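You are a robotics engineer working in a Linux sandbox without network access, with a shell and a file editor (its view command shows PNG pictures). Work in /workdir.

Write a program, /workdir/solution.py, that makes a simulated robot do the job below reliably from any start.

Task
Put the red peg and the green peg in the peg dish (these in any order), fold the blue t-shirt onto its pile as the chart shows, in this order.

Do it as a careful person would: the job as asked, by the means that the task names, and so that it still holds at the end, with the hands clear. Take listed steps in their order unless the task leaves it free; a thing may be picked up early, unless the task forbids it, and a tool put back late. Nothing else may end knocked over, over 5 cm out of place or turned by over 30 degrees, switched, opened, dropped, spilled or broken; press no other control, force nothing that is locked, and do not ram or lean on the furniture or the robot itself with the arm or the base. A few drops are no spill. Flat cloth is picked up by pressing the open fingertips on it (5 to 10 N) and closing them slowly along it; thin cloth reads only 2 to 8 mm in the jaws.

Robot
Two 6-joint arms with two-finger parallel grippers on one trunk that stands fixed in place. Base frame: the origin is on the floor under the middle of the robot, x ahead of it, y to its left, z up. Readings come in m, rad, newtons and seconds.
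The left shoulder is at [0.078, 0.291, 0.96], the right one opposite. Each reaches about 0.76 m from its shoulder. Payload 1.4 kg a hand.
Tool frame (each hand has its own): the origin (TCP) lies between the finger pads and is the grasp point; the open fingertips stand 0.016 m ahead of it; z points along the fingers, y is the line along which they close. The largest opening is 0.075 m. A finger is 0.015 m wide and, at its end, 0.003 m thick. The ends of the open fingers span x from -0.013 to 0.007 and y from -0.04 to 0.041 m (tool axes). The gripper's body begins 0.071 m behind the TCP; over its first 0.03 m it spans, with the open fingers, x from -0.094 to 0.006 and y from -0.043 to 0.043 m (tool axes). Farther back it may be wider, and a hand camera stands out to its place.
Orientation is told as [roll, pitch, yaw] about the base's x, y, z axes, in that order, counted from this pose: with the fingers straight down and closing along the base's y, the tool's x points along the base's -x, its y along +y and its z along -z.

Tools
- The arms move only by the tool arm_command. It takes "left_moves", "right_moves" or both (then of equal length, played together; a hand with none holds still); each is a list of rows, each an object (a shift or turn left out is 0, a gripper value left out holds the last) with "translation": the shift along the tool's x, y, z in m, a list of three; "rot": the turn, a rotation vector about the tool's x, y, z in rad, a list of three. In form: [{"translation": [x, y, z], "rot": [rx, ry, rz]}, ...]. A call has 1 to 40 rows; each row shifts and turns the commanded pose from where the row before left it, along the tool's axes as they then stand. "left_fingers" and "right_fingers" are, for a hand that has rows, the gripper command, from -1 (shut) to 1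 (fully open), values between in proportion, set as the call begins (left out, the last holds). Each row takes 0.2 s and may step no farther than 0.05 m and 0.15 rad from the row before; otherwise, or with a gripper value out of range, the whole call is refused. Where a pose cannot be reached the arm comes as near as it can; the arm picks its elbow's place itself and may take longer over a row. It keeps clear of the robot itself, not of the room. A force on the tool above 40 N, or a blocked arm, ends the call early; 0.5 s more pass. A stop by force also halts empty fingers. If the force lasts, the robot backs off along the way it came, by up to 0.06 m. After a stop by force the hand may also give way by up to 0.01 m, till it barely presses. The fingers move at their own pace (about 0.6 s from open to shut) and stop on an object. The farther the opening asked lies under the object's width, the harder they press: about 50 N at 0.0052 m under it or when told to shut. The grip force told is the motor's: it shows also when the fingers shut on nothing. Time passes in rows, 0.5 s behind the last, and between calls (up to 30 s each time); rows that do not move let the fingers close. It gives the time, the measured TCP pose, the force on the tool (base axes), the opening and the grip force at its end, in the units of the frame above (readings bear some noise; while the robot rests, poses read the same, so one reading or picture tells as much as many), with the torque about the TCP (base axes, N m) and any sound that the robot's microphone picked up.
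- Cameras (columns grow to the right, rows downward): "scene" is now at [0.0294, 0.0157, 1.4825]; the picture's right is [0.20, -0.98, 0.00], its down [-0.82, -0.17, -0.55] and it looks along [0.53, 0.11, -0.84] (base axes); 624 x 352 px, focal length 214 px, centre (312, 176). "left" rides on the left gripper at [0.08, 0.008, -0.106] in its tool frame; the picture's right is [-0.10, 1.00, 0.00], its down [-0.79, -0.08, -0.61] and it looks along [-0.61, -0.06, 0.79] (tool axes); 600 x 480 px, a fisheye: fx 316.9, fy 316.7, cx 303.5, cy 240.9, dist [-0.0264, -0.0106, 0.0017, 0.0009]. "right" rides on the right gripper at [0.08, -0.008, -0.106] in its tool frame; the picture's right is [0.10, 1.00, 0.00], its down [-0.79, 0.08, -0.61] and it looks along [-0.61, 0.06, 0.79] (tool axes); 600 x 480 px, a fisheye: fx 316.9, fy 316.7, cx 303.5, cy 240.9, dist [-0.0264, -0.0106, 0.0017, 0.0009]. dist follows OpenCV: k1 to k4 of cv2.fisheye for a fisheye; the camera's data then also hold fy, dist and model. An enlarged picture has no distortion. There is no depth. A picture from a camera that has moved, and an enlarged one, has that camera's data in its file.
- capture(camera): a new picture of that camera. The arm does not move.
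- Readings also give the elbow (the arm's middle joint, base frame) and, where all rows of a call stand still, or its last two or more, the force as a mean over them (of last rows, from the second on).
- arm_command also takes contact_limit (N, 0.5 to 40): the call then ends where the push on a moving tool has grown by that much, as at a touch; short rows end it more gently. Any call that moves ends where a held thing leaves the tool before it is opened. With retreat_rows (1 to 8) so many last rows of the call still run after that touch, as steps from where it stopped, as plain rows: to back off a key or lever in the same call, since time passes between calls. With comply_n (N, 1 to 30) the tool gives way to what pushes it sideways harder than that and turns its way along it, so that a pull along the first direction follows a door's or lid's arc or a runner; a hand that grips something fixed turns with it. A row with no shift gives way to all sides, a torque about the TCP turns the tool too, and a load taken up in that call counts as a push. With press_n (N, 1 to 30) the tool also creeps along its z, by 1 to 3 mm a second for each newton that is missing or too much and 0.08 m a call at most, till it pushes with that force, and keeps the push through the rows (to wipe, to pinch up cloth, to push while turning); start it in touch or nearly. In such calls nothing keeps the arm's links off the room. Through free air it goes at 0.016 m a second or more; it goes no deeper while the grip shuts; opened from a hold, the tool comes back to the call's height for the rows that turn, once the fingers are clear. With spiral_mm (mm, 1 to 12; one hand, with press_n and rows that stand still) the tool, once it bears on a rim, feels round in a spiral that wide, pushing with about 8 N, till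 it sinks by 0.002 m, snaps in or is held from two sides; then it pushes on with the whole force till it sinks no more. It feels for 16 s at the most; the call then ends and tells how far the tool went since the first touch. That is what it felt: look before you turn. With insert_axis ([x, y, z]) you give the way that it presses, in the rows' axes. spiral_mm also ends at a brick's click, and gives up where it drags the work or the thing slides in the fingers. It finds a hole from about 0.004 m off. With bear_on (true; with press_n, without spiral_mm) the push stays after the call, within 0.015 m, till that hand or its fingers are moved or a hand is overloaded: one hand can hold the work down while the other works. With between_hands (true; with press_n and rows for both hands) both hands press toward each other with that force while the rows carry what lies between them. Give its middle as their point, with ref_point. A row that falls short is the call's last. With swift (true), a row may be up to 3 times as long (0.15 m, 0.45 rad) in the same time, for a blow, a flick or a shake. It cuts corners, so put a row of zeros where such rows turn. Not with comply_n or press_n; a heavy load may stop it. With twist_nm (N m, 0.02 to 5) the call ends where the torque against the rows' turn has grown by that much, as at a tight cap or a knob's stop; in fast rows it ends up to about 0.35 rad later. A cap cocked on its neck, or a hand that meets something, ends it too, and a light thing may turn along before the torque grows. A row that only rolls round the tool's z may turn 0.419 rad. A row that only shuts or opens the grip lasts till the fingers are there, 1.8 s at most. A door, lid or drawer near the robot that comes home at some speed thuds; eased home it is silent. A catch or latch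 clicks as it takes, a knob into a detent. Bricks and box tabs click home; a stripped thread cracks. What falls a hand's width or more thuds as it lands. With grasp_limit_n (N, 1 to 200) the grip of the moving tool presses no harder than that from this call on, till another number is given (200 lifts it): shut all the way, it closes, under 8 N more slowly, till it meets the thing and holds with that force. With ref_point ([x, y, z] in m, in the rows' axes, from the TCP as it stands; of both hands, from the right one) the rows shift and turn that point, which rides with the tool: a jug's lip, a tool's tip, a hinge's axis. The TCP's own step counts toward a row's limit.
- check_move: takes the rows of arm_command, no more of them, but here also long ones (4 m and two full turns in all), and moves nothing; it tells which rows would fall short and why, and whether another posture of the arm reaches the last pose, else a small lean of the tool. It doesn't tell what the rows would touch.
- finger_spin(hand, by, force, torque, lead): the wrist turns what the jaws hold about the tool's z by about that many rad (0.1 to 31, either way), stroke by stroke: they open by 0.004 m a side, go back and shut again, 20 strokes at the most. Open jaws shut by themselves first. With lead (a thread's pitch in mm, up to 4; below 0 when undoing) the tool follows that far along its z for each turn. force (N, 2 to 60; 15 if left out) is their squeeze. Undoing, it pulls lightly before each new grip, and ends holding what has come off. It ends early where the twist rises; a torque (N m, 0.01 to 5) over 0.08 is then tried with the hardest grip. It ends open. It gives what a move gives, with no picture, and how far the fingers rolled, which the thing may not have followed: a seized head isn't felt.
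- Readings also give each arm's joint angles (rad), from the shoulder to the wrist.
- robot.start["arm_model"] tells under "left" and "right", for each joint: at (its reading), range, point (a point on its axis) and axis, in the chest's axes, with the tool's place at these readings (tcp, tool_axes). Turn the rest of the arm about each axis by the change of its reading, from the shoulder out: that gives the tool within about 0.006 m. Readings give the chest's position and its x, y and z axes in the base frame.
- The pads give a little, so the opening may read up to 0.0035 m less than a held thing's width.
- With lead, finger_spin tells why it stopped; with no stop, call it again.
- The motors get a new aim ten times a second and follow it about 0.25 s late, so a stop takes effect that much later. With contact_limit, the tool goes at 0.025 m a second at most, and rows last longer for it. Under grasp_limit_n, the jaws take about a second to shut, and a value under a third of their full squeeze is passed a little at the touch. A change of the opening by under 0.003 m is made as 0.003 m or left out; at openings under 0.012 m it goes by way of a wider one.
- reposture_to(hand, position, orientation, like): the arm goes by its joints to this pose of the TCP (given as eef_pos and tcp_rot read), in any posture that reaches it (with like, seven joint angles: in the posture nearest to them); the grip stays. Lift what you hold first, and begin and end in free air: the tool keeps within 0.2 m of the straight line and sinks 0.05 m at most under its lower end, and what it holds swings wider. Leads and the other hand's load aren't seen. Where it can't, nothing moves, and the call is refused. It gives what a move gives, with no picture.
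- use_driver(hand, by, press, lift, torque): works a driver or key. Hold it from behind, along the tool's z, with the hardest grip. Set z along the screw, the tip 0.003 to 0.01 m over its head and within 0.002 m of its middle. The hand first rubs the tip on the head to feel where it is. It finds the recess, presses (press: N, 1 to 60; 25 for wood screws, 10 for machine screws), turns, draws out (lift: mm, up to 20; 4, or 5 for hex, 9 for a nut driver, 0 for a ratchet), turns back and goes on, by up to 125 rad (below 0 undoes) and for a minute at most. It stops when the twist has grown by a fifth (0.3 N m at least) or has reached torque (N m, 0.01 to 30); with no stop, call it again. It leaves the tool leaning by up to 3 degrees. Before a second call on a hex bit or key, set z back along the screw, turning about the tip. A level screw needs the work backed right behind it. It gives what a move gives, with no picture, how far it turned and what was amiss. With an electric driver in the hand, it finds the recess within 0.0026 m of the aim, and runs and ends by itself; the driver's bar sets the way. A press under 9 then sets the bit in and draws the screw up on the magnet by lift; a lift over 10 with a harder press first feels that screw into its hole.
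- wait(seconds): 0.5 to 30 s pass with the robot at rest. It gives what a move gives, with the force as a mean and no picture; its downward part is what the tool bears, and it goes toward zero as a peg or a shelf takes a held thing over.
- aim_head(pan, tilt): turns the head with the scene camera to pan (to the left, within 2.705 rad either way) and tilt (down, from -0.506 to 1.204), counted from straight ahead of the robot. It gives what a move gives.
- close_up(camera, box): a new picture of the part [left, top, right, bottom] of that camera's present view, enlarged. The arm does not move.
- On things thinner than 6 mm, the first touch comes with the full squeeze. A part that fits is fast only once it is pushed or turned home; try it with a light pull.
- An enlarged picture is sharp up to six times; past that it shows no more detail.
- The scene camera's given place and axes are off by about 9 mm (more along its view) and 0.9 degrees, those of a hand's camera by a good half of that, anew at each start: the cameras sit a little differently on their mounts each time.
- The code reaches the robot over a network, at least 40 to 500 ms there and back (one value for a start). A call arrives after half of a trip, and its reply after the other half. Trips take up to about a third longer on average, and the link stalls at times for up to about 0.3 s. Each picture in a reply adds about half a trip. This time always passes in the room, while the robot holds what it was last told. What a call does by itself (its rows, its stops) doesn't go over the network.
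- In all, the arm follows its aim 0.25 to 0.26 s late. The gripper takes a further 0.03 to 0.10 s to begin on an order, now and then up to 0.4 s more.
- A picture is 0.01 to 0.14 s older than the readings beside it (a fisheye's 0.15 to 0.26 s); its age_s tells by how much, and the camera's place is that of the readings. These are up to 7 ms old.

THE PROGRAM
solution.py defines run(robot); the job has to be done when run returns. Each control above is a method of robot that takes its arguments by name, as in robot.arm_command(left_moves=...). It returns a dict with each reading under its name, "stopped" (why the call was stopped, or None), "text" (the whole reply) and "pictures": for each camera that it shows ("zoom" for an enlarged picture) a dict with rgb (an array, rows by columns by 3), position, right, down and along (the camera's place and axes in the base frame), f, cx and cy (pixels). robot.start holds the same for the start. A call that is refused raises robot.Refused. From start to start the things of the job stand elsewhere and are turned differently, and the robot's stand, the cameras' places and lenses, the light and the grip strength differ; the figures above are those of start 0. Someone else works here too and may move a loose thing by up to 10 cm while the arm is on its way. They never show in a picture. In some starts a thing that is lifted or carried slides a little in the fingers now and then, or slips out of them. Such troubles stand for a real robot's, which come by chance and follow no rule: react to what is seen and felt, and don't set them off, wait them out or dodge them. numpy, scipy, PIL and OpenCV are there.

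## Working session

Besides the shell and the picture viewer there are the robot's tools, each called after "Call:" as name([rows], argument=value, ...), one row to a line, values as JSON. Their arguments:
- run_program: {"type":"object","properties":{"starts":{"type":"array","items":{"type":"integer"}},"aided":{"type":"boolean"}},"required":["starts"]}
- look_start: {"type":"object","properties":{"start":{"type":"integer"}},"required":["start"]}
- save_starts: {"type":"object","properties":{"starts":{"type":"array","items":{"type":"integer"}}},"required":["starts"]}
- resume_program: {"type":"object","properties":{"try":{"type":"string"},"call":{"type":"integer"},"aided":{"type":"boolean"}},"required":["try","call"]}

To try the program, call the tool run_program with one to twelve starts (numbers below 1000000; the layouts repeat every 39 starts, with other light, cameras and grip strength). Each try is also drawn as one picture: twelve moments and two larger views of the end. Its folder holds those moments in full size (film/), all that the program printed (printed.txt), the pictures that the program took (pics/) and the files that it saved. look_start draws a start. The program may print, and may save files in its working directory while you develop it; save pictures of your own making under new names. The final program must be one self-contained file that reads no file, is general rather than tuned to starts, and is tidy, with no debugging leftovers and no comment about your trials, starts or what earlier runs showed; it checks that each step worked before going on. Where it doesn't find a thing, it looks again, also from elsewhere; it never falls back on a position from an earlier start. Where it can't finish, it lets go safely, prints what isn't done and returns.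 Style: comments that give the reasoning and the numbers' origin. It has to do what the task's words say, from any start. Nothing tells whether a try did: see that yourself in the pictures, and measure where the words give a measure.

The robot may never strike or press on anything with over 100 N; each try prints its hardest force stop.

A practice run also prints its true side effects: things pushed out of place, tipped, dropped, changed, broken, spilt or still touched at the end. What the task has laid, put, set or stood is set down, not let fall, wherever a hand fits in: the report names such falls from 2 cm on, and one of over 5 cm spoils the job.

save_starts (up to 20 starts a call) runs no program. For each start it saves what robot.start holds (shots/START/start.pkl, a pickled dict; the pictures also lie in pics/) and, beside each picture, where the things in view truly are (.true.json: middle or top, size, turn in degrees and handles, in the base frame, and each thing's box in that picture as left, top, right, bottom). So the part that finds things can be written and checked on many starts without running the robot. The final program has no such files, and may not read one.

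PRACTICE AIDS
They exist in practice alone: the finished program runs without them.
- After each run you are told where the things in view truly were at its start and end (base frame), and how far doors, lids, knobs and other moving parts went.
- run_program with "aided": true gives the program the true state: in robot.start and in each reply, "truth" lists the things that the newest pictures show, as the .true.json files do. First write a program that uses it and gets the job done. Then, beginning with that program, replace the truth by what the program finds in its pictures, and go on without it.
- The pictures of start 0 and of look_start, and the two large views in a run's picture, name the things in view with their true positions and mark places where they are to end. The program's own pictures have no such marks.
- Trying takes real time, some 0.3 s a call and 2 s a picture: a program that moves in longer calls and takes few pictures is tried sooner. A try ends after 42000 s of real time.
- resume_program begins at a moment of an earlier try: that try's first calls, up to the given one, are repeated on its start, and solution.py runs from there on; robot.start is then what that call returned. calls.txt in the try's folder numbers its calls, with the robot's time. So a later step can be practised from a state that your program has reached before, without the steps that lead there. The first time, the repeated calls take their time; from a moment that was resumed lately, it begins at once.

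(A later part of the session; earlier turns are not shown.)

View /workdir/view/a.png

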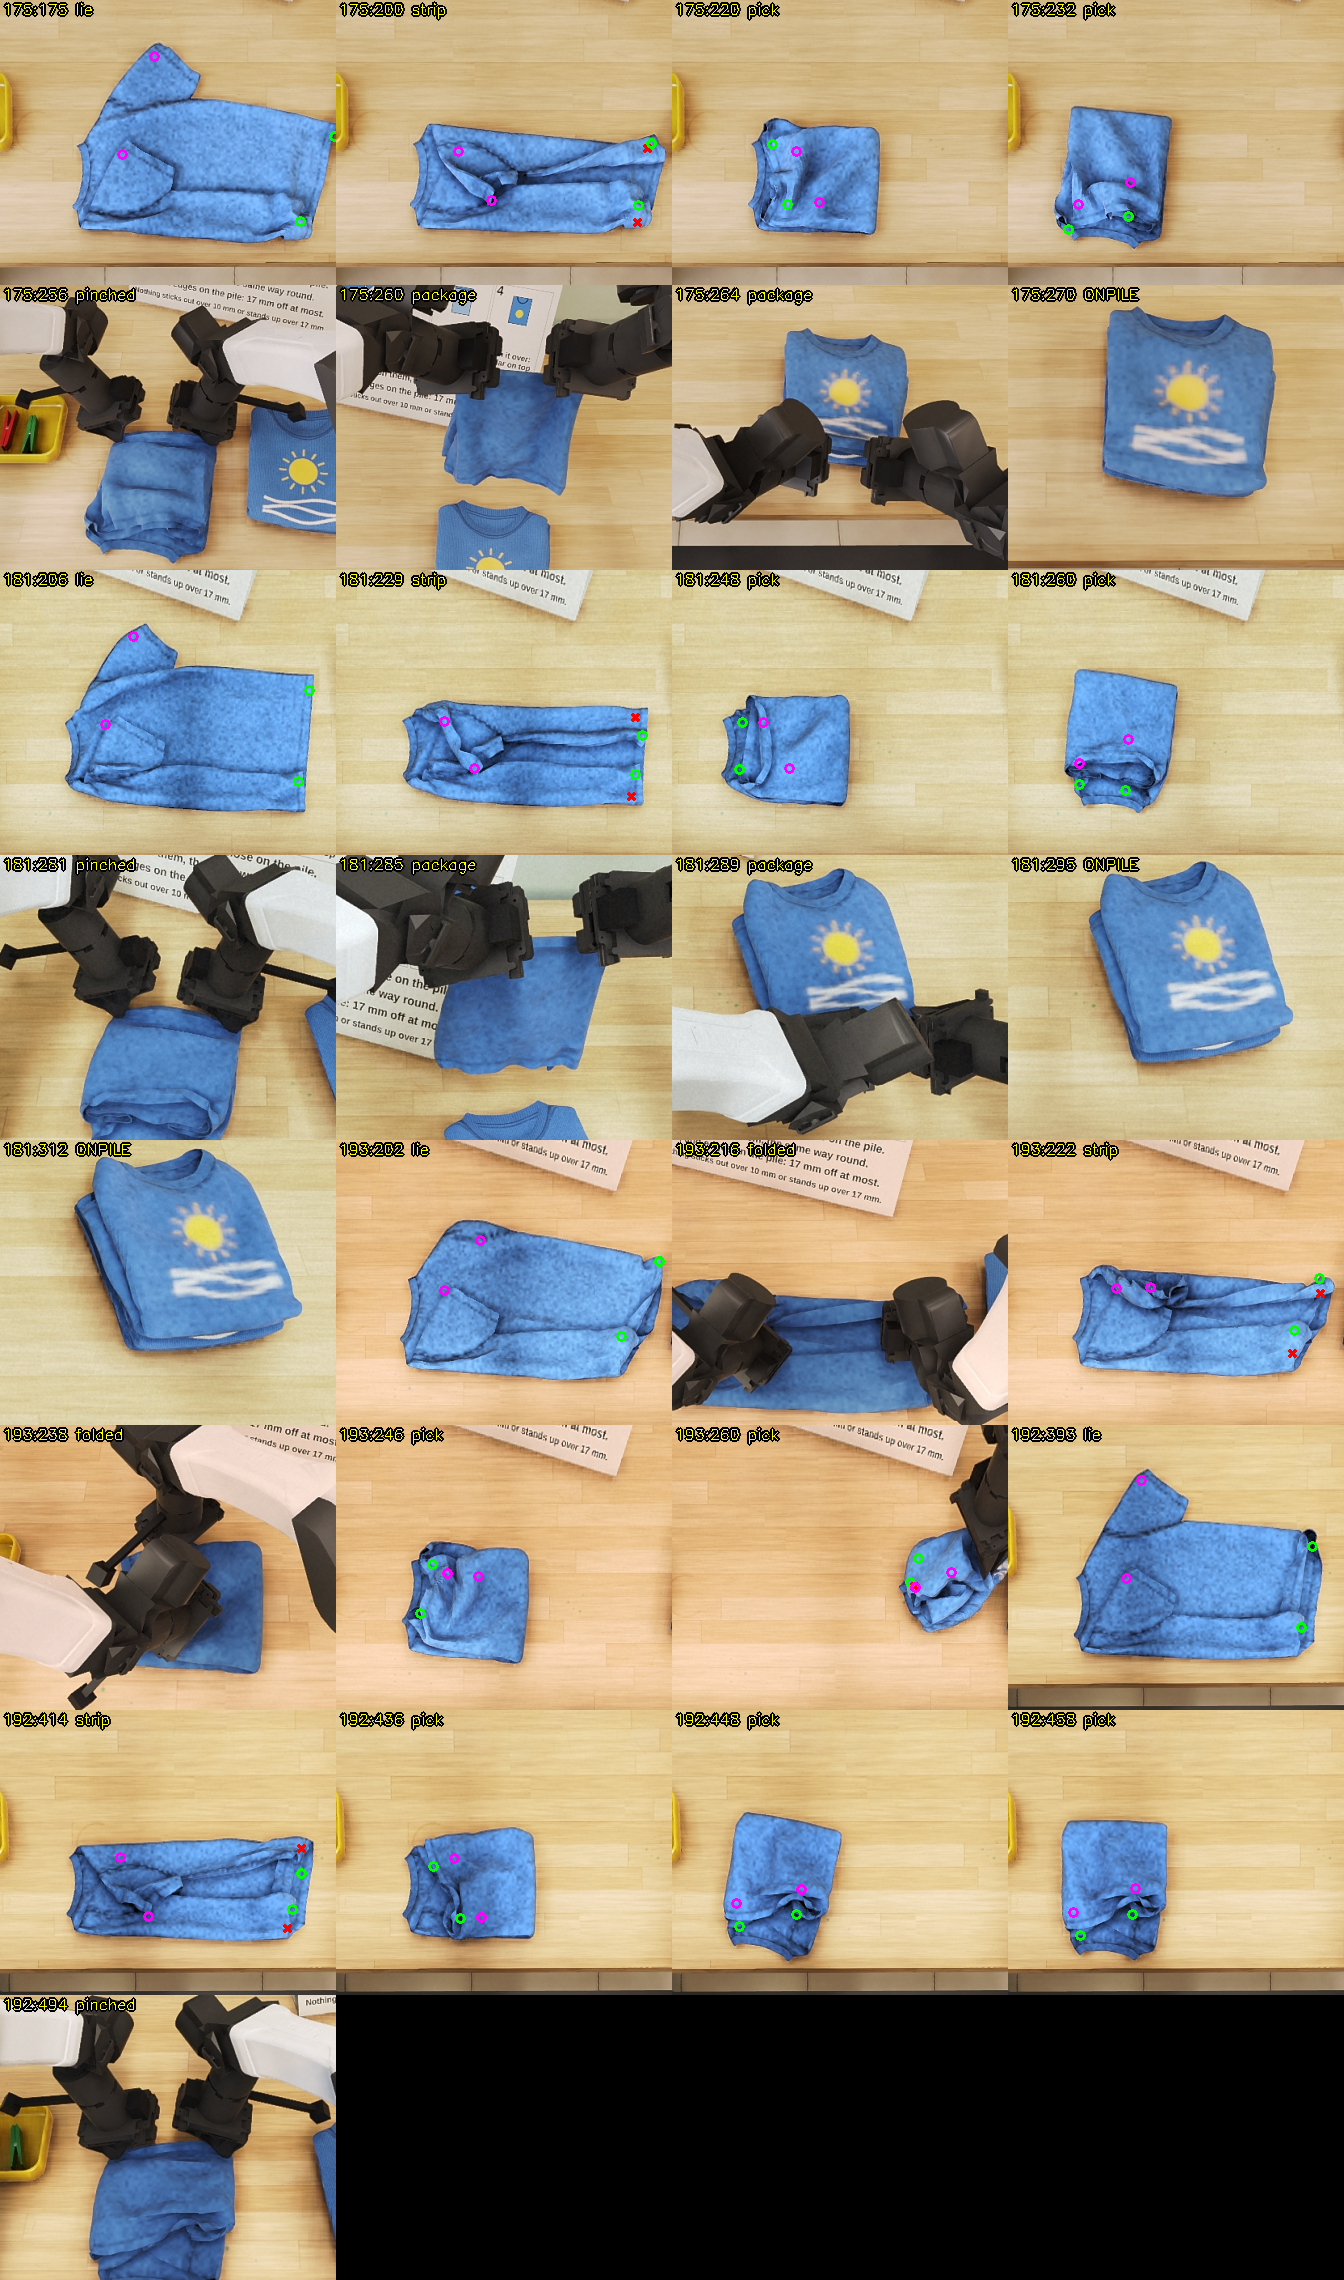

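```bash
cd /workdir; cat p/f_push.py
```

```text
# ---------------------------------------------------------------- sliding the pile and the dish
# Both may stand where the shirt has to be spread, and the pile where only one hand reaches it.
# They are slid as far as need be, and back again in the end.
PILE_SIZE, DISH_SIZE = np.array([0.212, 0.176]), np.array([0.13, 0.12])
PUSH_GAP = 0.035        # the fingers come down this far from a side, which covers the head camera's error
CORNERS = np.array([[1, 1], [-1, 1], [-1, -1], [1, -1], [1, 1]]) / 2
# All pushes that are considered: the way, the side, the slant off its normal (with more, the
# fingers slide along the side), and the turn on the way.
WAYS, SIDES, SLANTS, TURNS = (a.ravel() for a in np.meshgrid(
    np.geomspace(0.008, 0.22, 13), np.arange(4) * np.pi / 2, np.linspace(-0.25, 0.25, 5),
    np.linspace(-3, 3, 5), indexing='ij'))
TURNS = TURNS * WAYS


def placed(points, middle, angle):
    """Points (ahead, to the left) of a thing, for one or many poses of it."""
    ahead = heading(np.asarray(angle))[..., None, :]
    return middle[..., None, :] + points[:, :1] * ahead + points[:, 1:] * across(ahead)


def drawing_path(body, start, goal, top):
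    """The best hand, and its joints on the way, for drawing a flat thing from one middle and angle to another."""
    shares, best = np.linspace(0, 1, 7), (np.inf, None)
    turns = shares * wrap(goal[1] - start[1])
    tracks = placed(np.array([[0, 0], [-0.03, 0], [-0.06, 0], [0.04, 0]]),
                    start[0] + np.outer(shares, goal[0] - start[0]), start[1] + turns)
    for hand, k in itertools.product(BOTH, range(tracks.shape[1])):
        track = at_height(tracks[:, k] + body.offset(hand), top)
        costs, poses = grips(body.room, hand, track[0], start[1] + np.pi / 2, np.pi / 2, 0.5, turns[-1])
        axes = forward(hand, poses)[1]
        path = inverse(hand, track[:, None], np.array([turned(axes, turn) for turn in turns]))
        costs += (0.15 * k + 10 * beyond(np.maximum(JOINT_MIN - path, path - JOINT_MAX)).max((0, 2))
                  + 100 * beyond(MARGIN - body.room.clearance(forward(hand, path)[2])).max((0, 2)))
        if costs.size and costs.min() < best[0]:
            best = (costs.min(), (hand, path[:, np.argmin(costs)]))
    if best[1] is None:
        raise Blocked('a thing that has to be slid is out of reach')
    note('drag hand', best[1][0], 'cost', best[0])  #dev
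    return best[1]


def draw(body, start, goal, top, force):
    """Lay the open fingers on a flat thing and draw it over the table. Returns where its middle has got to."""
    hand, path = drawing_path(body, start, goal, top)
    tips = forward(hand, path)[0]
    body.transit({hand: shifted(hand, path[0], 0.06 * UP)}, opening=FULL_OPENING)
    body.press({hand: tips[0]}, force)
    # The soft arm trails a dragging command by some 0.001 m for each newton, so that reaches farther.
    error, lead = body.tip(hand) - tips[0], at_height(0.001 * force * unit((tips[-1] - tips[0])[:2]), 0.0)
    rows = np.tile(body.joints(), (len(path), 1, 1))
    rows[1:, hand] = [pressing(hand, shifted(hand, q, error + lead), force) for q in path[1:]]
    body.play(rows, [hand], 0.1)
    note('drag short', tips[-1] + error - body.tip(hand))  #dev
    middle = goal[0] + (body.tip(hand) - error - tips[-1])[:2]
    body.lead({hand: [body.tip(hand) + 0.06 * UP]})
    body.park()
    return middle


class Box:
    """The pile or the dish: where it stands, where it was found, and how it is slid."""

    def __init__(self, body, name, colour_map, size, top, middle, angle):
        self.body, self.name, self.colour_map, self.size, self.top = body, name, colour_map, size, top
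        self.middle, self.angle = middle, angle
        self.border = along_border(CORNERS * size, 0.012)
        self.shortfall = {}                 # by how much pushes fell short, for each hand and side
        self.beside = np.zeros(MAP_SHAPE, bool)     # map of what has its colour but is no part of it
        self.locate()
        self.home = (self.middle, self.angle)

    def locate(self):
        """Look for the box round where it should be.

        The head sees the near sides low and the far sides high, so the outline is taken at
        two thirds of the height. A shirt on top makes that up to 0.01 m wider all round.
        """
        view = self.body.scene(self.middle + 0.27 * heading(np.arange(8) * np.pi / 4))
        seen = self.colour_map(view, (TABLE + 2 * self.top) / 3) & ~self.beside
        fits = [fit_shape(grown(seen, -rim), self.border, self.middle, self.angle, 0.12, 0.5) for rim in (0, 0.01)]
        misfit, self.middle, self.angle = min(fits, key=lambda fit: fit[0])
        note(self.name, self.middle, np.degrees(self.angle), 'misfit', misfit)  #dev
        if misfit > 0.016:
            raise Trouble(f'the {self.name} is not in sight')
        corners = placed(CORNERS * self.size, self.middle, self.angle)
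        self.map = polygon(corners)
        self.cover = hull(self.map | polygon(view.cast(view.pixels(at_height(corners, self.top)), TABLE)))
        self.body.room.put(self.name, self.map, self.top)

    def from_home(self, middle, angle):
        return length(middle - self.home[0]) + self.size[0] / 2 * np.abs(wrap(angle - self.home[1]))

    def best_pose(self, cost):
        """Of the poses within 0.35 m and 0.4 rad of the present one, that of the least cost."""
        x, y, turn = (a.ravel() for a in np.meshgrid(*[np.linspace(-0.35, 0.35, 71)] * 2, np.linspace(-0.4, 0.4, 9)))
        middles, angles = self.middle + np.stack([x, y], -1), self.angle + turn
        best = np.argmin(cost(middles, angles))
        return middles[best], angles[best]

    def drag(self, cost):
        """Draw the box to the pose of the least cost. At 13 N the folded shirts hold better on each other than on the table."""
        for _ in range(3):
            middle, angle = self.best_pose(cost)
            note('drag goal', middle, np.degrees(angle), 'cost', cost(self.middle, self.angle), '->', cost(middle, angle))  #dev
            if cost(self.middle, self.angle) < cost(middle, angle) + 0.018:
                return
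            with self.body.room.touching(self.name):
                self.middle, self.angle = draw(self.body, (self.middle, self.angle), (middle, angle), self.top, 13.0), angle
            self.locate()

    def _contacts(self):
        """Where each push meets its side, and whether that is possible.

        Friction under a sliding box acts at its corners, so a force whose line passes the middle
        at d bends its way by d / (half diagonal)^2 for each metre. Two fingertips carry the
        force anywhere between them.
        """
        inward, across_side = heading(self.angle + SIDES), np.abs(np.sin(SIDES)) > 0.5
        deep, wide = self.size[1 * across_side] / 2, self.size[1 * ~across_side] / 2
        wanted = -((deep ** 2 + wide ** 2) * TURNS / WAYS + deep * np.sin(SLANTS)) / np.cos(SLANTS)
        aside = np.clip(wanted, 0.055 - wide, wide - 0.055)
        possible = (np.abs(wanted - aside) < 0.03) & ((SLANTS == 0) | (self.name == 'pile'))     # the dish is too smooth for a slant
        return aside[:, None] * across(inward) - deep[:, None] * inward, possible

    def _pose(self, k, contact):
        """The best hand, joints and opening with which push k begins, or None.

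        The flat side of the fingers faces the box, or their slanting side if they lean well
        back. Where they lean sideways for reach they are brought together, so that the upper
        fingertip stays below the top of the lowest shirt; so they steer it for 0.1 m at the most.
        """
        inward = heading(self.angle + SIDES[k])
        lead, lean = (a.ravel() for a in np.meshgrid([-0.05, -0.2, 0.55], np.linspace(-0.7, 0.7, 15)))
        axes = tool_axes(bearing(inward) + np.pi * (lead < 0), lead)
        axes = Rotation.from_rotvec(np.outer(lean, at_height(inward, 0.0))).as_matrix() @ axes
        opening = np.minimum(FULL_OPENING, 0.01 / (np.abs(np.sin(lean)) + 1e-6))
        heights = TABLE + 0.009 + opening / 2 * np.abs(np.sin(lean))
        tips = np.stack([self.middle + contact - PUSH_GAP * inward, self._track(k, contact)[-1]])
        q = inverse(BOTH[:, None, None], at_height(tips, 0.0)[:, None] + np.outer(heights, UP),
                    np.stack([axes, turned(axes, TURNS[k])]))
        spare = np.minimum(q - JOINT_MIN, JOINT_MAX - q).min((1, 3))
        cost = 2 * lean ** 2 + (lead + 0.2) ** 2 + 2 * np.maximum(0.2 - spare, 0)
        for hand, way in sorted(zip(*np.nonzero((spare > 0.02) & ((opening > 0.06) | (WAYS[k] < 0.1)))), key=cost.__getitem__)[:6]:
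            if self.body.room.clearance(forward(hand, q[hand, :, way])[2]).min() > MARGIN / 2:
                return hand, q[hand, 0, way], opening[way]
        return None

    def _track(self, k, contact):
        shares = np.linspace(0, 1, 5)
        ahead = heading(self.angle + SIDES[k] + SLANTS[k] + shares * TURNS[k] / 2)
        return (self.middle + shares[:, None] * WAYS[k] * ahead
                + length(contact) * heading(bearing(contact) + shares * TURNS[k]))

    def _plan(self, cost, room_left):
        """The first of the two pushes that lower the cost most, or None if none is worth making."""
        contacts, possible = self._contacts()
        _, short, spots = np.unique(np.round(contacts / 0.03), True, True, axis=0)
        possible &= np.array([self._pose(k, contacts[k]) is not None for k in short])[spots.ravel()]
        pushes = np.flatnonzero(possible)
        effort = 0.008 + WAYS[pushes] * (0.02 + 0.2 * SLANTS[pushes] ** 2) + 0.01 * np.abs(TURNS[pushes])

        def after(middle, angle):
            return (middle + WAYS[pushes, None] * heading(angle + (SIDES + SLANTS + TURNS / 2)[pushes]),
                    angle + TURNS[pushes])

        middles, angles = after(self.middle, self.angle)
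        once = cost(middles, angles)
        twice = np.min(cost(*after(middles[:, None], angles[:, None])) + effort, -1, initial=np.inf)
        total = effort + np.minimum(once, 0.92 * twice + 0.08 * once) + 3 * np.maximum(-room_left(middles), 0)
        for best in np.argsort(total)[:400]:
            if total[best] > cost(self.middle, self.angle) - 0.006:
                break
            if pose := self._pose(pushes[best], contacts[pushes[best]]):
                return pushes[best], contacts[pushes[best]], *pose
        return None

    def push(self, cost, free):
        """Push the box by its sides to where the cost of its middle and angle is least.

        free maps the distance to other things and to the table's edge.
        """
        body, spare = self.body, min(sample(free, self.middle), self.size[1] / 2 + 0.01)
        for _ in range(10):
            with body.room.touching(self.name):
                plan = self._plan(cost, lambda middles: sample(free, middles) - spare)
            if not plan:
                return
            k, contact, hand, q, opening = plan
            inward, key, track = heading(self.angle + SIDES[k]), (hand, SIDES[k]), self._track(k, contact)
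            goal = track[-1] - length(contact) * heading(bearing(contact) + TURNS[k])
            note('push', self.name, 'side', round(SIDES[k] / np.pi * 2), 'slant', SLANTS[k], 'way', WAYS[k], 'turn', np.degrees(TURNS[k]), 'expect', goal, 'hand', hand, 'opening', opening, 'short', self.shortfall.get(key))  #dev
            above = (self.top - TABLE + 0.03) * UP
            body.transit({hand: shifted(hand, q, above)}, opening=opening)
            tip, axes, _ = forward(hand, q)
            track = tip + at_height(track - track[0] + (PUSH_GAP + self.shortfall.get(key, 0.0)) * inward, 0.0)
            back = track[-1] - at_height(0.025 * inward, 0.0)
            turns = np.array([turned(axes, share * TURNS[k]) for share in (0, 0, 0, 0.25, 0.5, 0.75, 1, 1, 1)])
            with body.room.touching(self.name):
                body.lead({hand: [tip + 0.025 * UP, tip, *track, back, back + above]}, turns={hand: turns},
                          speed=[0.12, 0.04, 0.06] + [0.1] * 5 + [0.2])
            body.room.put(self.name, self.map | (length(MAP_POINTS - goal) < self.size[0] / 2), self.top)
            body.park()
            self.middle, self.angle = goal, self.angle + TURNS[k]
            self.locate()
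            self.shortfall[key] = np.clip(self.shortfall.get(key, 0.0) + (goal - self.middle) @ inward, -0.025, 0.03)


def find_pile(body, table):
    """The pile is the print with an outline of the right size round it; its angle is that of the collar."""
    view = body.scene(MAP_POINTS[grown(table.shirt | table.pile, 0.03)][::50])
    cloth, border = cloth_map(view, PILE_TOP - 0.014), along_border(CORNERS * PILE_SIZE, 0.012)
    fits = [fit_shape(cloth, border, sun, angle, 0.024, 0.4) for sun, angle in find_prints(view, PILE_TOP)]
    if not fits:
        raise Trouble('the pile is not in sight')
    return Box(body, 'pile', cloth_map, PILE_SIZE, PILE_TOP, *min(fits, key=lambda fit: fit[0])[1:])
```

```bash
cd /workdir; cat p/e_arms.py; for s in 160 167; do echo == $s; awk '/# box \[0.38/{f=1} f' keep/041_start$s/log.txt | grep -v "TRUE package" | cut -c1-200 | grep -vE "transit fault|lag mm" | sed -n 1,48p; done
```

```text
# ---------------------------------------------------------------- the robot
# Each joint trails its command by LAG_BIAS +- LAG_FRICTION (rad), by the way it last turned.
LAG_BIAS = np.array([0.0, 0.003, -0.005, 0.004, -0.001, 0.0])
LAG_FRICTION = np.array([0.004, 0.012, 0.011, 0.008, 0.006, 0.006])
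PARK = np.array([inverse(hand, np.array([0.162, 0.473 * SIDE[hand], 1.024]),
                         tool_axes(1.05 * SIDE[hand], 0.2)) for hand in BOTH])


class Body:
    """Arms and cameras: plays joint paths as rows, and takes pictures."""

    def __init__(self, robot):
        self.robot, self.reading, self.room = robot, robot.start, Room()
        self.aim = self.joints()              # what the arms were last told
        self.refusal = ''                     # the reply to the last rows, if the robot cut them short
        self.mounts = ([], [])                # measured errors of the hand cameras' places
        self.offsets = ([np.zeros(2)], [np.zeros(2)])   # where a hand found things, less where the head did
        self.pinched = [DOWN, DOWN]           # tool axes in which the held cloth lies untwisted
        for hand in BOTH:
            self._correct_mount(hand, View(robot.start['pictures'][HANDS[hand]]))

    def pose(self, hand):
        axes = Rotation.from_euler('xyz', self.reading[HANDS[hand] + '_tcp_rot']).as_matrix() @ DOWN
        return self.reading[HANDS[hand] + '_eef_pos'] + TIP * axes[:, 2], axes

    def joints(self):
        return np.array([inverse(hand, *self.pose(hand)) for hand in BOTH])

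    def tip(self, hand):
        return self.pose(hand)[0]

    def offset(self, hand):
        """Where this hand finds things, less where the head sees them."""
        return np.median(self.offsets[hand][-5:], 0)

    def opening(self, hand):
        return self.reading[HANDS[hand] + '_gripper_width']

    def force(self, hand):
        return np.array(self.reading[HANDS[hand] + '_contact_force'])

    def _send(self, path, hands, opening, **options):
        call = {}
        for hand in hands:
            tip, axes, _ = forward(hand, np.vstack([self.aim[hand], path[:, hand]]))
            back = np.swapaxes(axes[:-1], 1, 2)
            shifts = (back @ np.diff(tip - TIP * axes[..., 2], axis=0)[..., None])[..., 0]
            turns = Rotation.from_matrix(back @ axes[1:]).as_rotvec()
            call[HANDS[hand] + '_moves'] = [{'translation': shift, 'rot': turn} for shift, turn
                                            in zip(shifts.tolist(), turns.tolist())]
            if opening is not None:
                call[HANDS[hand] + '_fingers'] = float(2 * opening / FULL_OPENING - 1)
        self.reading = self.robot.arm_command(**call, **options)
        # After a stop the robot counts on from where the arms are.
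        self.refusal = self.reading['text'] if 'hand out of reach' in self.reading['text'] else ''
        done = not (self.reading['stopped'] or self.refusal)
        self.aim[hands] = (path[-1] if done else self.joints())[hands]
        for hand in hands if self.refusal else []:
            self._settle(hand)
        return done

    def _settle(self, hand):
        """Make the present pose the commanded one, which is unknown after rows that fell short."""
        self.aim[hand], name = self.joints()[hand], HANDS[hand]
        with contextlib.suppress(self.robot.Refused):
            self.reading = self.robot.reposture_to(hand=name, position=self.reading[name + '_eef_pos'],
                                                   orientation=self.reading[name + '_tcp_rot'])

    def play(self, path, hands, speed=0.24, opening=None, **options):
        """Follow a joint path from where the arms are, at one speed or one for each of its legs.

        False if a stop ended it.
        """
        hands, path = list(hands), np.array(path)
        path[1:] += LAG_BIAS + LAG_FRICTION * np.tanh(np.diff(path, axis=0) / 0.008)
        path[0] = self.aim
        knots = np.arange(len(path))
        fine = np.linspace(0, knots[-1], 8 * knots[-1] + 1)

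        def along(where):
            return np.apply_along_axis(lambda q: np.interp(where, knots, q), 0, path)

        tip, axes, _ = forward(np.array(hands), along(fine)[:, hands])
        # A row lasts 0.2 s, and may shift 0.05 m and turn 0.15 rad, or three times that if swift.
        swift = np.max(speed) > 0.245
        shift = length(np.diff(tip - TIP * axes[..., 2], axis=0))
        shift /= 0.2 * np.repeat(speed * np.ones(knots[-1]), 8)[:, None]
        turn = length(np.diff(axes, axis=0).reshape(len(fine) - 1, -1, 9)) / np.sqrt(2)
        rows = np.r_[0, np.cumsum(np.maximum(shift, turn / (0.3 if swift else 0.14)).max(1) + 1e-6)]
        path = along(np.interp(np.linspace(0, rows[-1], int(rows[-1]) + 2)[1:], rows, fine))
        if swift:
            options['swift'] = True
        return all(self._send(path[k:k + 40], hands, opening, **options)
                   for k in range(0, len(path), 40))

    def fingers(self, hands, opening, **options):
        """Open or shut the jaws. Rows that creep by a hair take less time than one that stands still."""
        self._send(self.aim + 0.0004 * np.array([1, -1, 0])[:, None, None], list(hands), opening, **options)

    def grasp(self, hand, force):
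        """Shut the jaws with a limited force. They are slow at that, so wait till they rest."""
        for _ in range(4):
            before = self.opening(hand)
            self._send(self.aim[None], [hand], 0.0, grasp_limit_n=force)
            if abs(self.opening(hand) - before) < 0.002:
                break

    def lead(self, tracks, twist=0.1, turns=None, **options):
        """Lead the tips through {hand: points}; twist tells how firmly they keep their axes."""
        path, fault = plan_carry(self.room, self.joints(), tracks, turns, twist)
        note('lead fault', fault)  #dev
        while not self.play(path, tracks, **options) and self.refusal and self._keep_wider():
            passed = np.argmin(sum(length(track - self.tip(hand)) for hand, track in tracks.items()))
            rest = {hand: track[min(passed + 1, len(track) - 1):] for hand, track in tracks.items()}
            path, options = plan_carry(self.room, self.joints(), rest)[0], {'speed': 0.15}
        self.room.wider[:] = 0

    def _keep_wider(self):
        """After a stop, keep farther from the other arm if that was in the way, else from the room."""
        self.room.wider[int('other arm' in self.refusal)] += 1.5 * MARGIN
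        return self.room.wider.sum() < 4 * MARGIN

    def press(self, targets, force, opening=None):
        """Bring the tips down to {hand: point} and push on what is there with about that force.

        The soft arm is commanded past the point; where the surface proves to be lower than
        reckoned, the force falls short and the push is renewed from where the hand has got to.
        """
        tracks = {hand: point + np.outer([0.025, 0.012, 0], UP) for hand, point in targets.items()}
        path, fault = plan_carry(self.room, self.joints(), tracks, twist=0.1)
        note('press fault', fault)  #dev
        hands, speed = list(targets), [0.2, 0.1, 0.04, 0.05]        # a faster touch is a knock
        for _ in range(3):
            pushed = [pressing(hand, path[-1, hand], force) for hand in BOTH]
            self.play([*path, pushed], hands, speed, opening)
            hands = [hand for hand in hands if not 0.75 * force < self.force(hand)[2] < force + 6]
            if not hands:
                break
            path, speed = self.joints()[None], 0.05

    def transit(self, goals, speed=0.45, **options):
        """Go to joint goals {hand: q} through free air; after a stop, by a wider way."""
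        while True:
            path, fault = plan_transit(self.room, self.joints(), goals)
            note('transit fault', fault)  #dev
            done = fault < 2 * MARGIN and self.play(path, goals, speed, **options)
            if done or not self._keep_wider():
                break
        self.room.wider[:] = 0
        if not done:
            raise Blocked('there is no free way for the arms')

    def parked(self, hand):
        return np.abs(self.aim[hand] - PARK[hand]).max() < 0.1

    def park(self, hands=BOTH):
        """Take the hands out of the scene camera's view."""
        if away := {hand: PARK[hand] for hand in hands if not self.parked(hand)}:
            self.transit(away)

    def scene(self, region=None):
        """A picture from the head, enlarged to some points on the table if they are given."""
        if region is None:
            self.wide = View(self.robot.capture(camera='scene')['pictures']['scene'])
            return self.wide
        pixels, size = self.wide.pixels(at_height(region, TABLE)), self.wide.rgb.shape[1::-1]
        box = np.clip([pixels.min(0), pixels.max(0)], 0, size).astype(int)
        return View(self.robot.close_up(camera='scene', box=box.ravel().tolist())['pictures']['zoom'])

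    def hand_view(self, hand):
        """A picture from a hand, in which places compare well with that hand's readings."""
        picture = self.robot.capture(camera=HANDS[hand])['pictures'][HANDS[hand]]
        return self._correct_mount(hand, View(picture))

    def _correct_mount(self, hand, view):
        """Shift the camera so that it sees the two fingertips where they are."""
        tip, axes = self.pose(hand)
        dark = (view.light < np.log(75)) & ~view.blue
        labels = cv2.connectedComponents(cv2.medianBlur(dark.astype(np.uint8), 5))[1]
        column, row = view.pixels(tip - 0.096 * axes[:, 2]).astype(int)
        gripper = dark & (labels == np.bincount(labels[row - 30:row, column - 40:column + 40].ravel(),
                                                dark[row - 30:row, column - 40:column + 40].ravel()).argmax())
        view.hidden = cv2.dilate((gripper | (view.light < np.log(16))).astype(np.uint8), np.ones((9, 9))) > 0
        half = self.opening(hand) / 2 + 0.0015
        tips = tip + np.array([[0.005, -half, 0], [0.005, half, 0]]) @ axes.T
        expected, seen = view.pixels(tips), []
        for column, row in expected.astype(int):
            rows, columns = np.nonzero(gripper[row - 45:row + 40, column - 35:column + 35])
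            if len(rows) and 0 < rows.min() and np.count_nonzero(rows < rows.min() + 8) < 90:
                seen.append([column - 35 + columns[rows < rows.min() + 3].mean(), row - 45 + rows.min()])
        if half > 0.018 and len(seen) == 2 and length(np.diff(seen - expected, axis=0)[0]) < 16:
            rays = view.rays(seen)
            off_ray = np.eye(3) - rays[:, :, None] * rays[:, None, :]
            self.mounts[hand].append(axes.T @ np.linalg.solve(
                off_ray.sum(0) + 0.02 * np.eye(3), np.einsum('kij,kj', off_ray, tips - view.position)))
            note('mount', hand, self.mounts[hand][-1] * 1000)  #dev
        if self.mounts[hand]:
            view.position += axes @ np.median(self.mounts[hand], 0)
        return view


== 160
   # box [0.383 0.107] 174.8434 size 0.1844 0.2202 fill 0.9887 widths [0.178 0.182 0.19  0.19  0.172]
   # pair gap 0.0285 cost 1.545
208 t=359.4 cpu 1.5 real 15 arm_command left_moves=10 left_fingers=0.07 right_moves=10 right_fingers=0.07 swift=True
      l p=[0.502 0.151 0.838] F=[-2.5, 0.5, 0.4] w=0.04
      r p=[0.478 0.002 0.832] F=[-5.3, -2.9, -0.4] w=0.0397
209 t=None cpu 0.0 real 4 capture camera=left
   # mount 0 [ 2.736  0.789 -0.123]
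   # shift [ 0.001 -0.02 ] misfit 0.028
   # hover 0 [0.493 0.171] closing -5.1566 tilt 0.3
210 t=None cpu 0.3 real 5 capture camera=right
   # mount 1 [-8.805 -3.629 10.965]
   # shift [ 0.011 -0.021] misfit 0.0189
   # hover 1 [0.477 0.024] closing 174.8434 tilt 0.45
   # press fault 0.0022
211 t=363.6 cpu 0.3 real 158 arm_command left_moves=9 right_moves=9
      l p=[0.491 0.157 0.762] F=[0.3, -1.4, 7.7] w=0.04
      r p=[ 0.481 -0.007  0.759] F=[1.2, 2.1, 7.7] w=0.0394
212 t=365.1 cpu 0.0 real 111 arm_command left_moves=3 left_fingers=-1.0 right_moves=3 right_fingers=-1.0
      l p=[0.483 0.159 0.761] F=[-0.6, -0.8, 8.5] w=0.0058
      r p=[ 0.487 -0.009  0.757] F=[0.8, 1.1, 6.2] w=0.0016
213 t=None cpu 0.0 real 28 capture camera=left
214 t=None cpu 0.0 real 33 capture camera=right
   # reads 0.0058 0.0016
215 t=367.5 cpu 0.0 real 93 arm_command right_moves=3 right_fingers=0.07
      r p=[ 0.472 -0.009  0.759] F=[-0.1, 1.4, 10.1] w=0.0394
   # lead fault 0.0006
216 t=368.7 cpu 0.0 real 68 arm_command right_moves=2
      r p=[ 0.467 -0.008  0.768] F=[1.5, 0.6, -3.0] w=0.0397
   # press fault 0.0025
217 t=371.2 cpu 0.0 real 136 arm_command right_moves=8
      r p=[0.473 0.    0.759] F=[-1.3, -0.5, 8.0] w=0.0397
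218 t=372.6 cpu 0.0 real 70 arm_command right_moves=3 right_fingers=-1.0
      r p=[ 0.477 -0.001  0.758] F=[0.9, 1.1, 7.1] w=0.0038
219 t=None cpu 0.0 real 20 capture camera=right
   # REPINCH 0.0058 0.0038
   # hung 0.2002 spread 0.1477 points {np.int64(0): array([0.481, 0.174]), np.int64(1): array([0.466, 0.027])}
220 t=None cpu 0.0 real 24 close_up camera=scene box=[180, 110, 400, 234]
   # TRUE pinched {'own_corners': [[0.316, 0.171, 0.757], [0.316, 0.036, 0.762], [0.363, 0.152, 0.747], [0.387, 0.087, 0.767]], 'neck': [0.285, 0.097, 0.742], 'lies_open': 0.27, 'top_z': 0.784, 'size'
   # lead fault 0.0027
221 t=377.6 cpu 0.1 real 181 arm_command left_moves=15 right_moves=15
      l p=[ 0.541 -0.09   1.027] F=[-4.3, 3.4, -1.6] w=0.0054
      r p=[ 0.568 -0.257  1.028] F=[-5.4, 2.6, -3.3] w=0.0032
222 t=None cpu 0.0 real 15 close_up camera=scene box=[253, 64, 473, 188]
223 t=None cpu 0.0 real 18 capture camera=left
224 t=None cpu 0.0 real 19 capture camera=right
   # lead fault 0.0043
225 t=382.4 cpu 0.3 real 165 arm_command left_moves=11 right_moves=11
      l p=[ 0.315 -0.131  0.817] F=[2.3, -3.5, -0.8] w=0.0054
== 167
   # box [0.383 0.136] 175.4163 size 0.1853 0.2136 fill 0.9669 widths [0.183 0.187 0.188 0.186 0.149]
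   # pair gap 0.025 cost 1.3768
222 t=372.5 cpu 1.4 real 14 arm_command left_moves=10 left_fingers=0.07 right_moves=10 right_fingers=0.07 swift=True
      l p=[0.49  0.215 0.83 ] F=[-5.6, 1.1, 0.6] w=0.0399
      r p=[0.477 0.037 0.83 ] F=[-7.6, -4.4, -0.9] w=0.0399
223 t=None cpu 0.0 real 4 capture camera=left
   # mount 0 [-4.799 -0.063  0.774]
   # shift [ 0.008 -0.014] misfit 0.0252
   # hover 0 [0.488 0.205] closing -4.5837 tilt 0.375
224 t=None cpu 0.2 real 4 capture camera=right
   # shift [0.019 0.012] misfit 0.0289
   # hover 1 [0.475 0.049] closing 175.4163 tilt 0.3
   # press fault 0.0025
225 t=376.6 cpu 0.4 real 65 arm_command left_moves=9 right_moves=9
      l p=[0.49  0.214 0.757] F=[3.5, 0.5, 10.3] w=0.0399
      r p=[0.485 0.038 0.761] F=[-4.9, -3.2, 11.5] w=0.0399
226 t=378.0 cpu 0.0 real 49 arm_command left_moves=3 left_fingers=-1.0 right_moves=3 right_fingers=-1.0
      l p=[0.495 0.214 0.756] F=[-0.1, -0.5, 7.8] w=0.0021
      r p=[0.495 0.038 0.759] F=[1.5, 0.7, 10.2] w=0.0
227 t=None cpu 0.0 real 13 capture camera=left
228 t=None cpu 0.0 real 18 capture camera=right
   # reads 0.0021 0.0
229 t=380.2 cpu 0.0 real 54 arm_command left_moves=3 left_fingers=0.07 right_moves=3 right_fingers=0.07
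      l p=[0.48  0.215 0.757] F=[-0.3, -0.5, 9.9] w=0.0399
      r p=[0.48  0.037 0.76 ] F=[3.6, 5.1, 13.2] w=0.0399
   # lead fault 0.0022
230 t=381.6 cpu 0.0 real 47 arm_command left_moves=2 right_moves=2
      l p=[0.472 0.229 0.766] F=[0.4, -0.3, -1.2] w=0.0399
      r p=[0.479 0.023 0.766] F=[5.6, 5.2, -0.9] w=0.0399
   # press fault 0.0067
231 t=384.5 cpu 0.1 real 95 arm_command left_moves=9 right_moves=9
      l p=[0.481 0.211 0.758] F=[-0.1, 0.5, 9.9] w=0.0399
      r p=[0.48  0.043 0.76 ] F=[-1.1, -1.7, 12.5] w=0.0399
232 t=385.9 cpu 0.0 real 57 arm_command left_moves=3 left_fingers=-1.0 right_moves=3 right_fingers=-1.0
      l p=[0.483 0.212 0.757] F=[-0.3, -0.2, 9.9] w=0.0063
      r p=[0.496 0.046 0.764] F=[-1.9, -1.1, 9.7] w=0.0021
233 t=None cpu 0.0 real 14 capture camera=left
234 t=None cpu 0.0 real 20 capture camera=right
   # REPINCH 0.0063 0.0021
235 t=388.2 cpu 0.0 real 65 arm_command right_moves=3 right_fingers=0.07
      r p=[0.477 0.042 0.76 ] F=[-2.7, -1.1, 11.4] w=0.0399
   # lead fault 0.0013
236 t=389.4 cpu 0.0 real 51 arm_command right_moves=2
      r p=[0.474 0.032 0.765] F=[0.5, 1.5, -1.5] w=0.0399
   # press fault 0.0066
237 t=392.3 cpu 0.1 real 124 arm_command right_moves=9
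      r p=[0.469 0.056 0.763] F=[-4.7, -2.9, 11.2] w=0.0399
238 t=394.1 cpu 0.0 real 83 arm_command right_moves=3 right_fingers=-1.0
```

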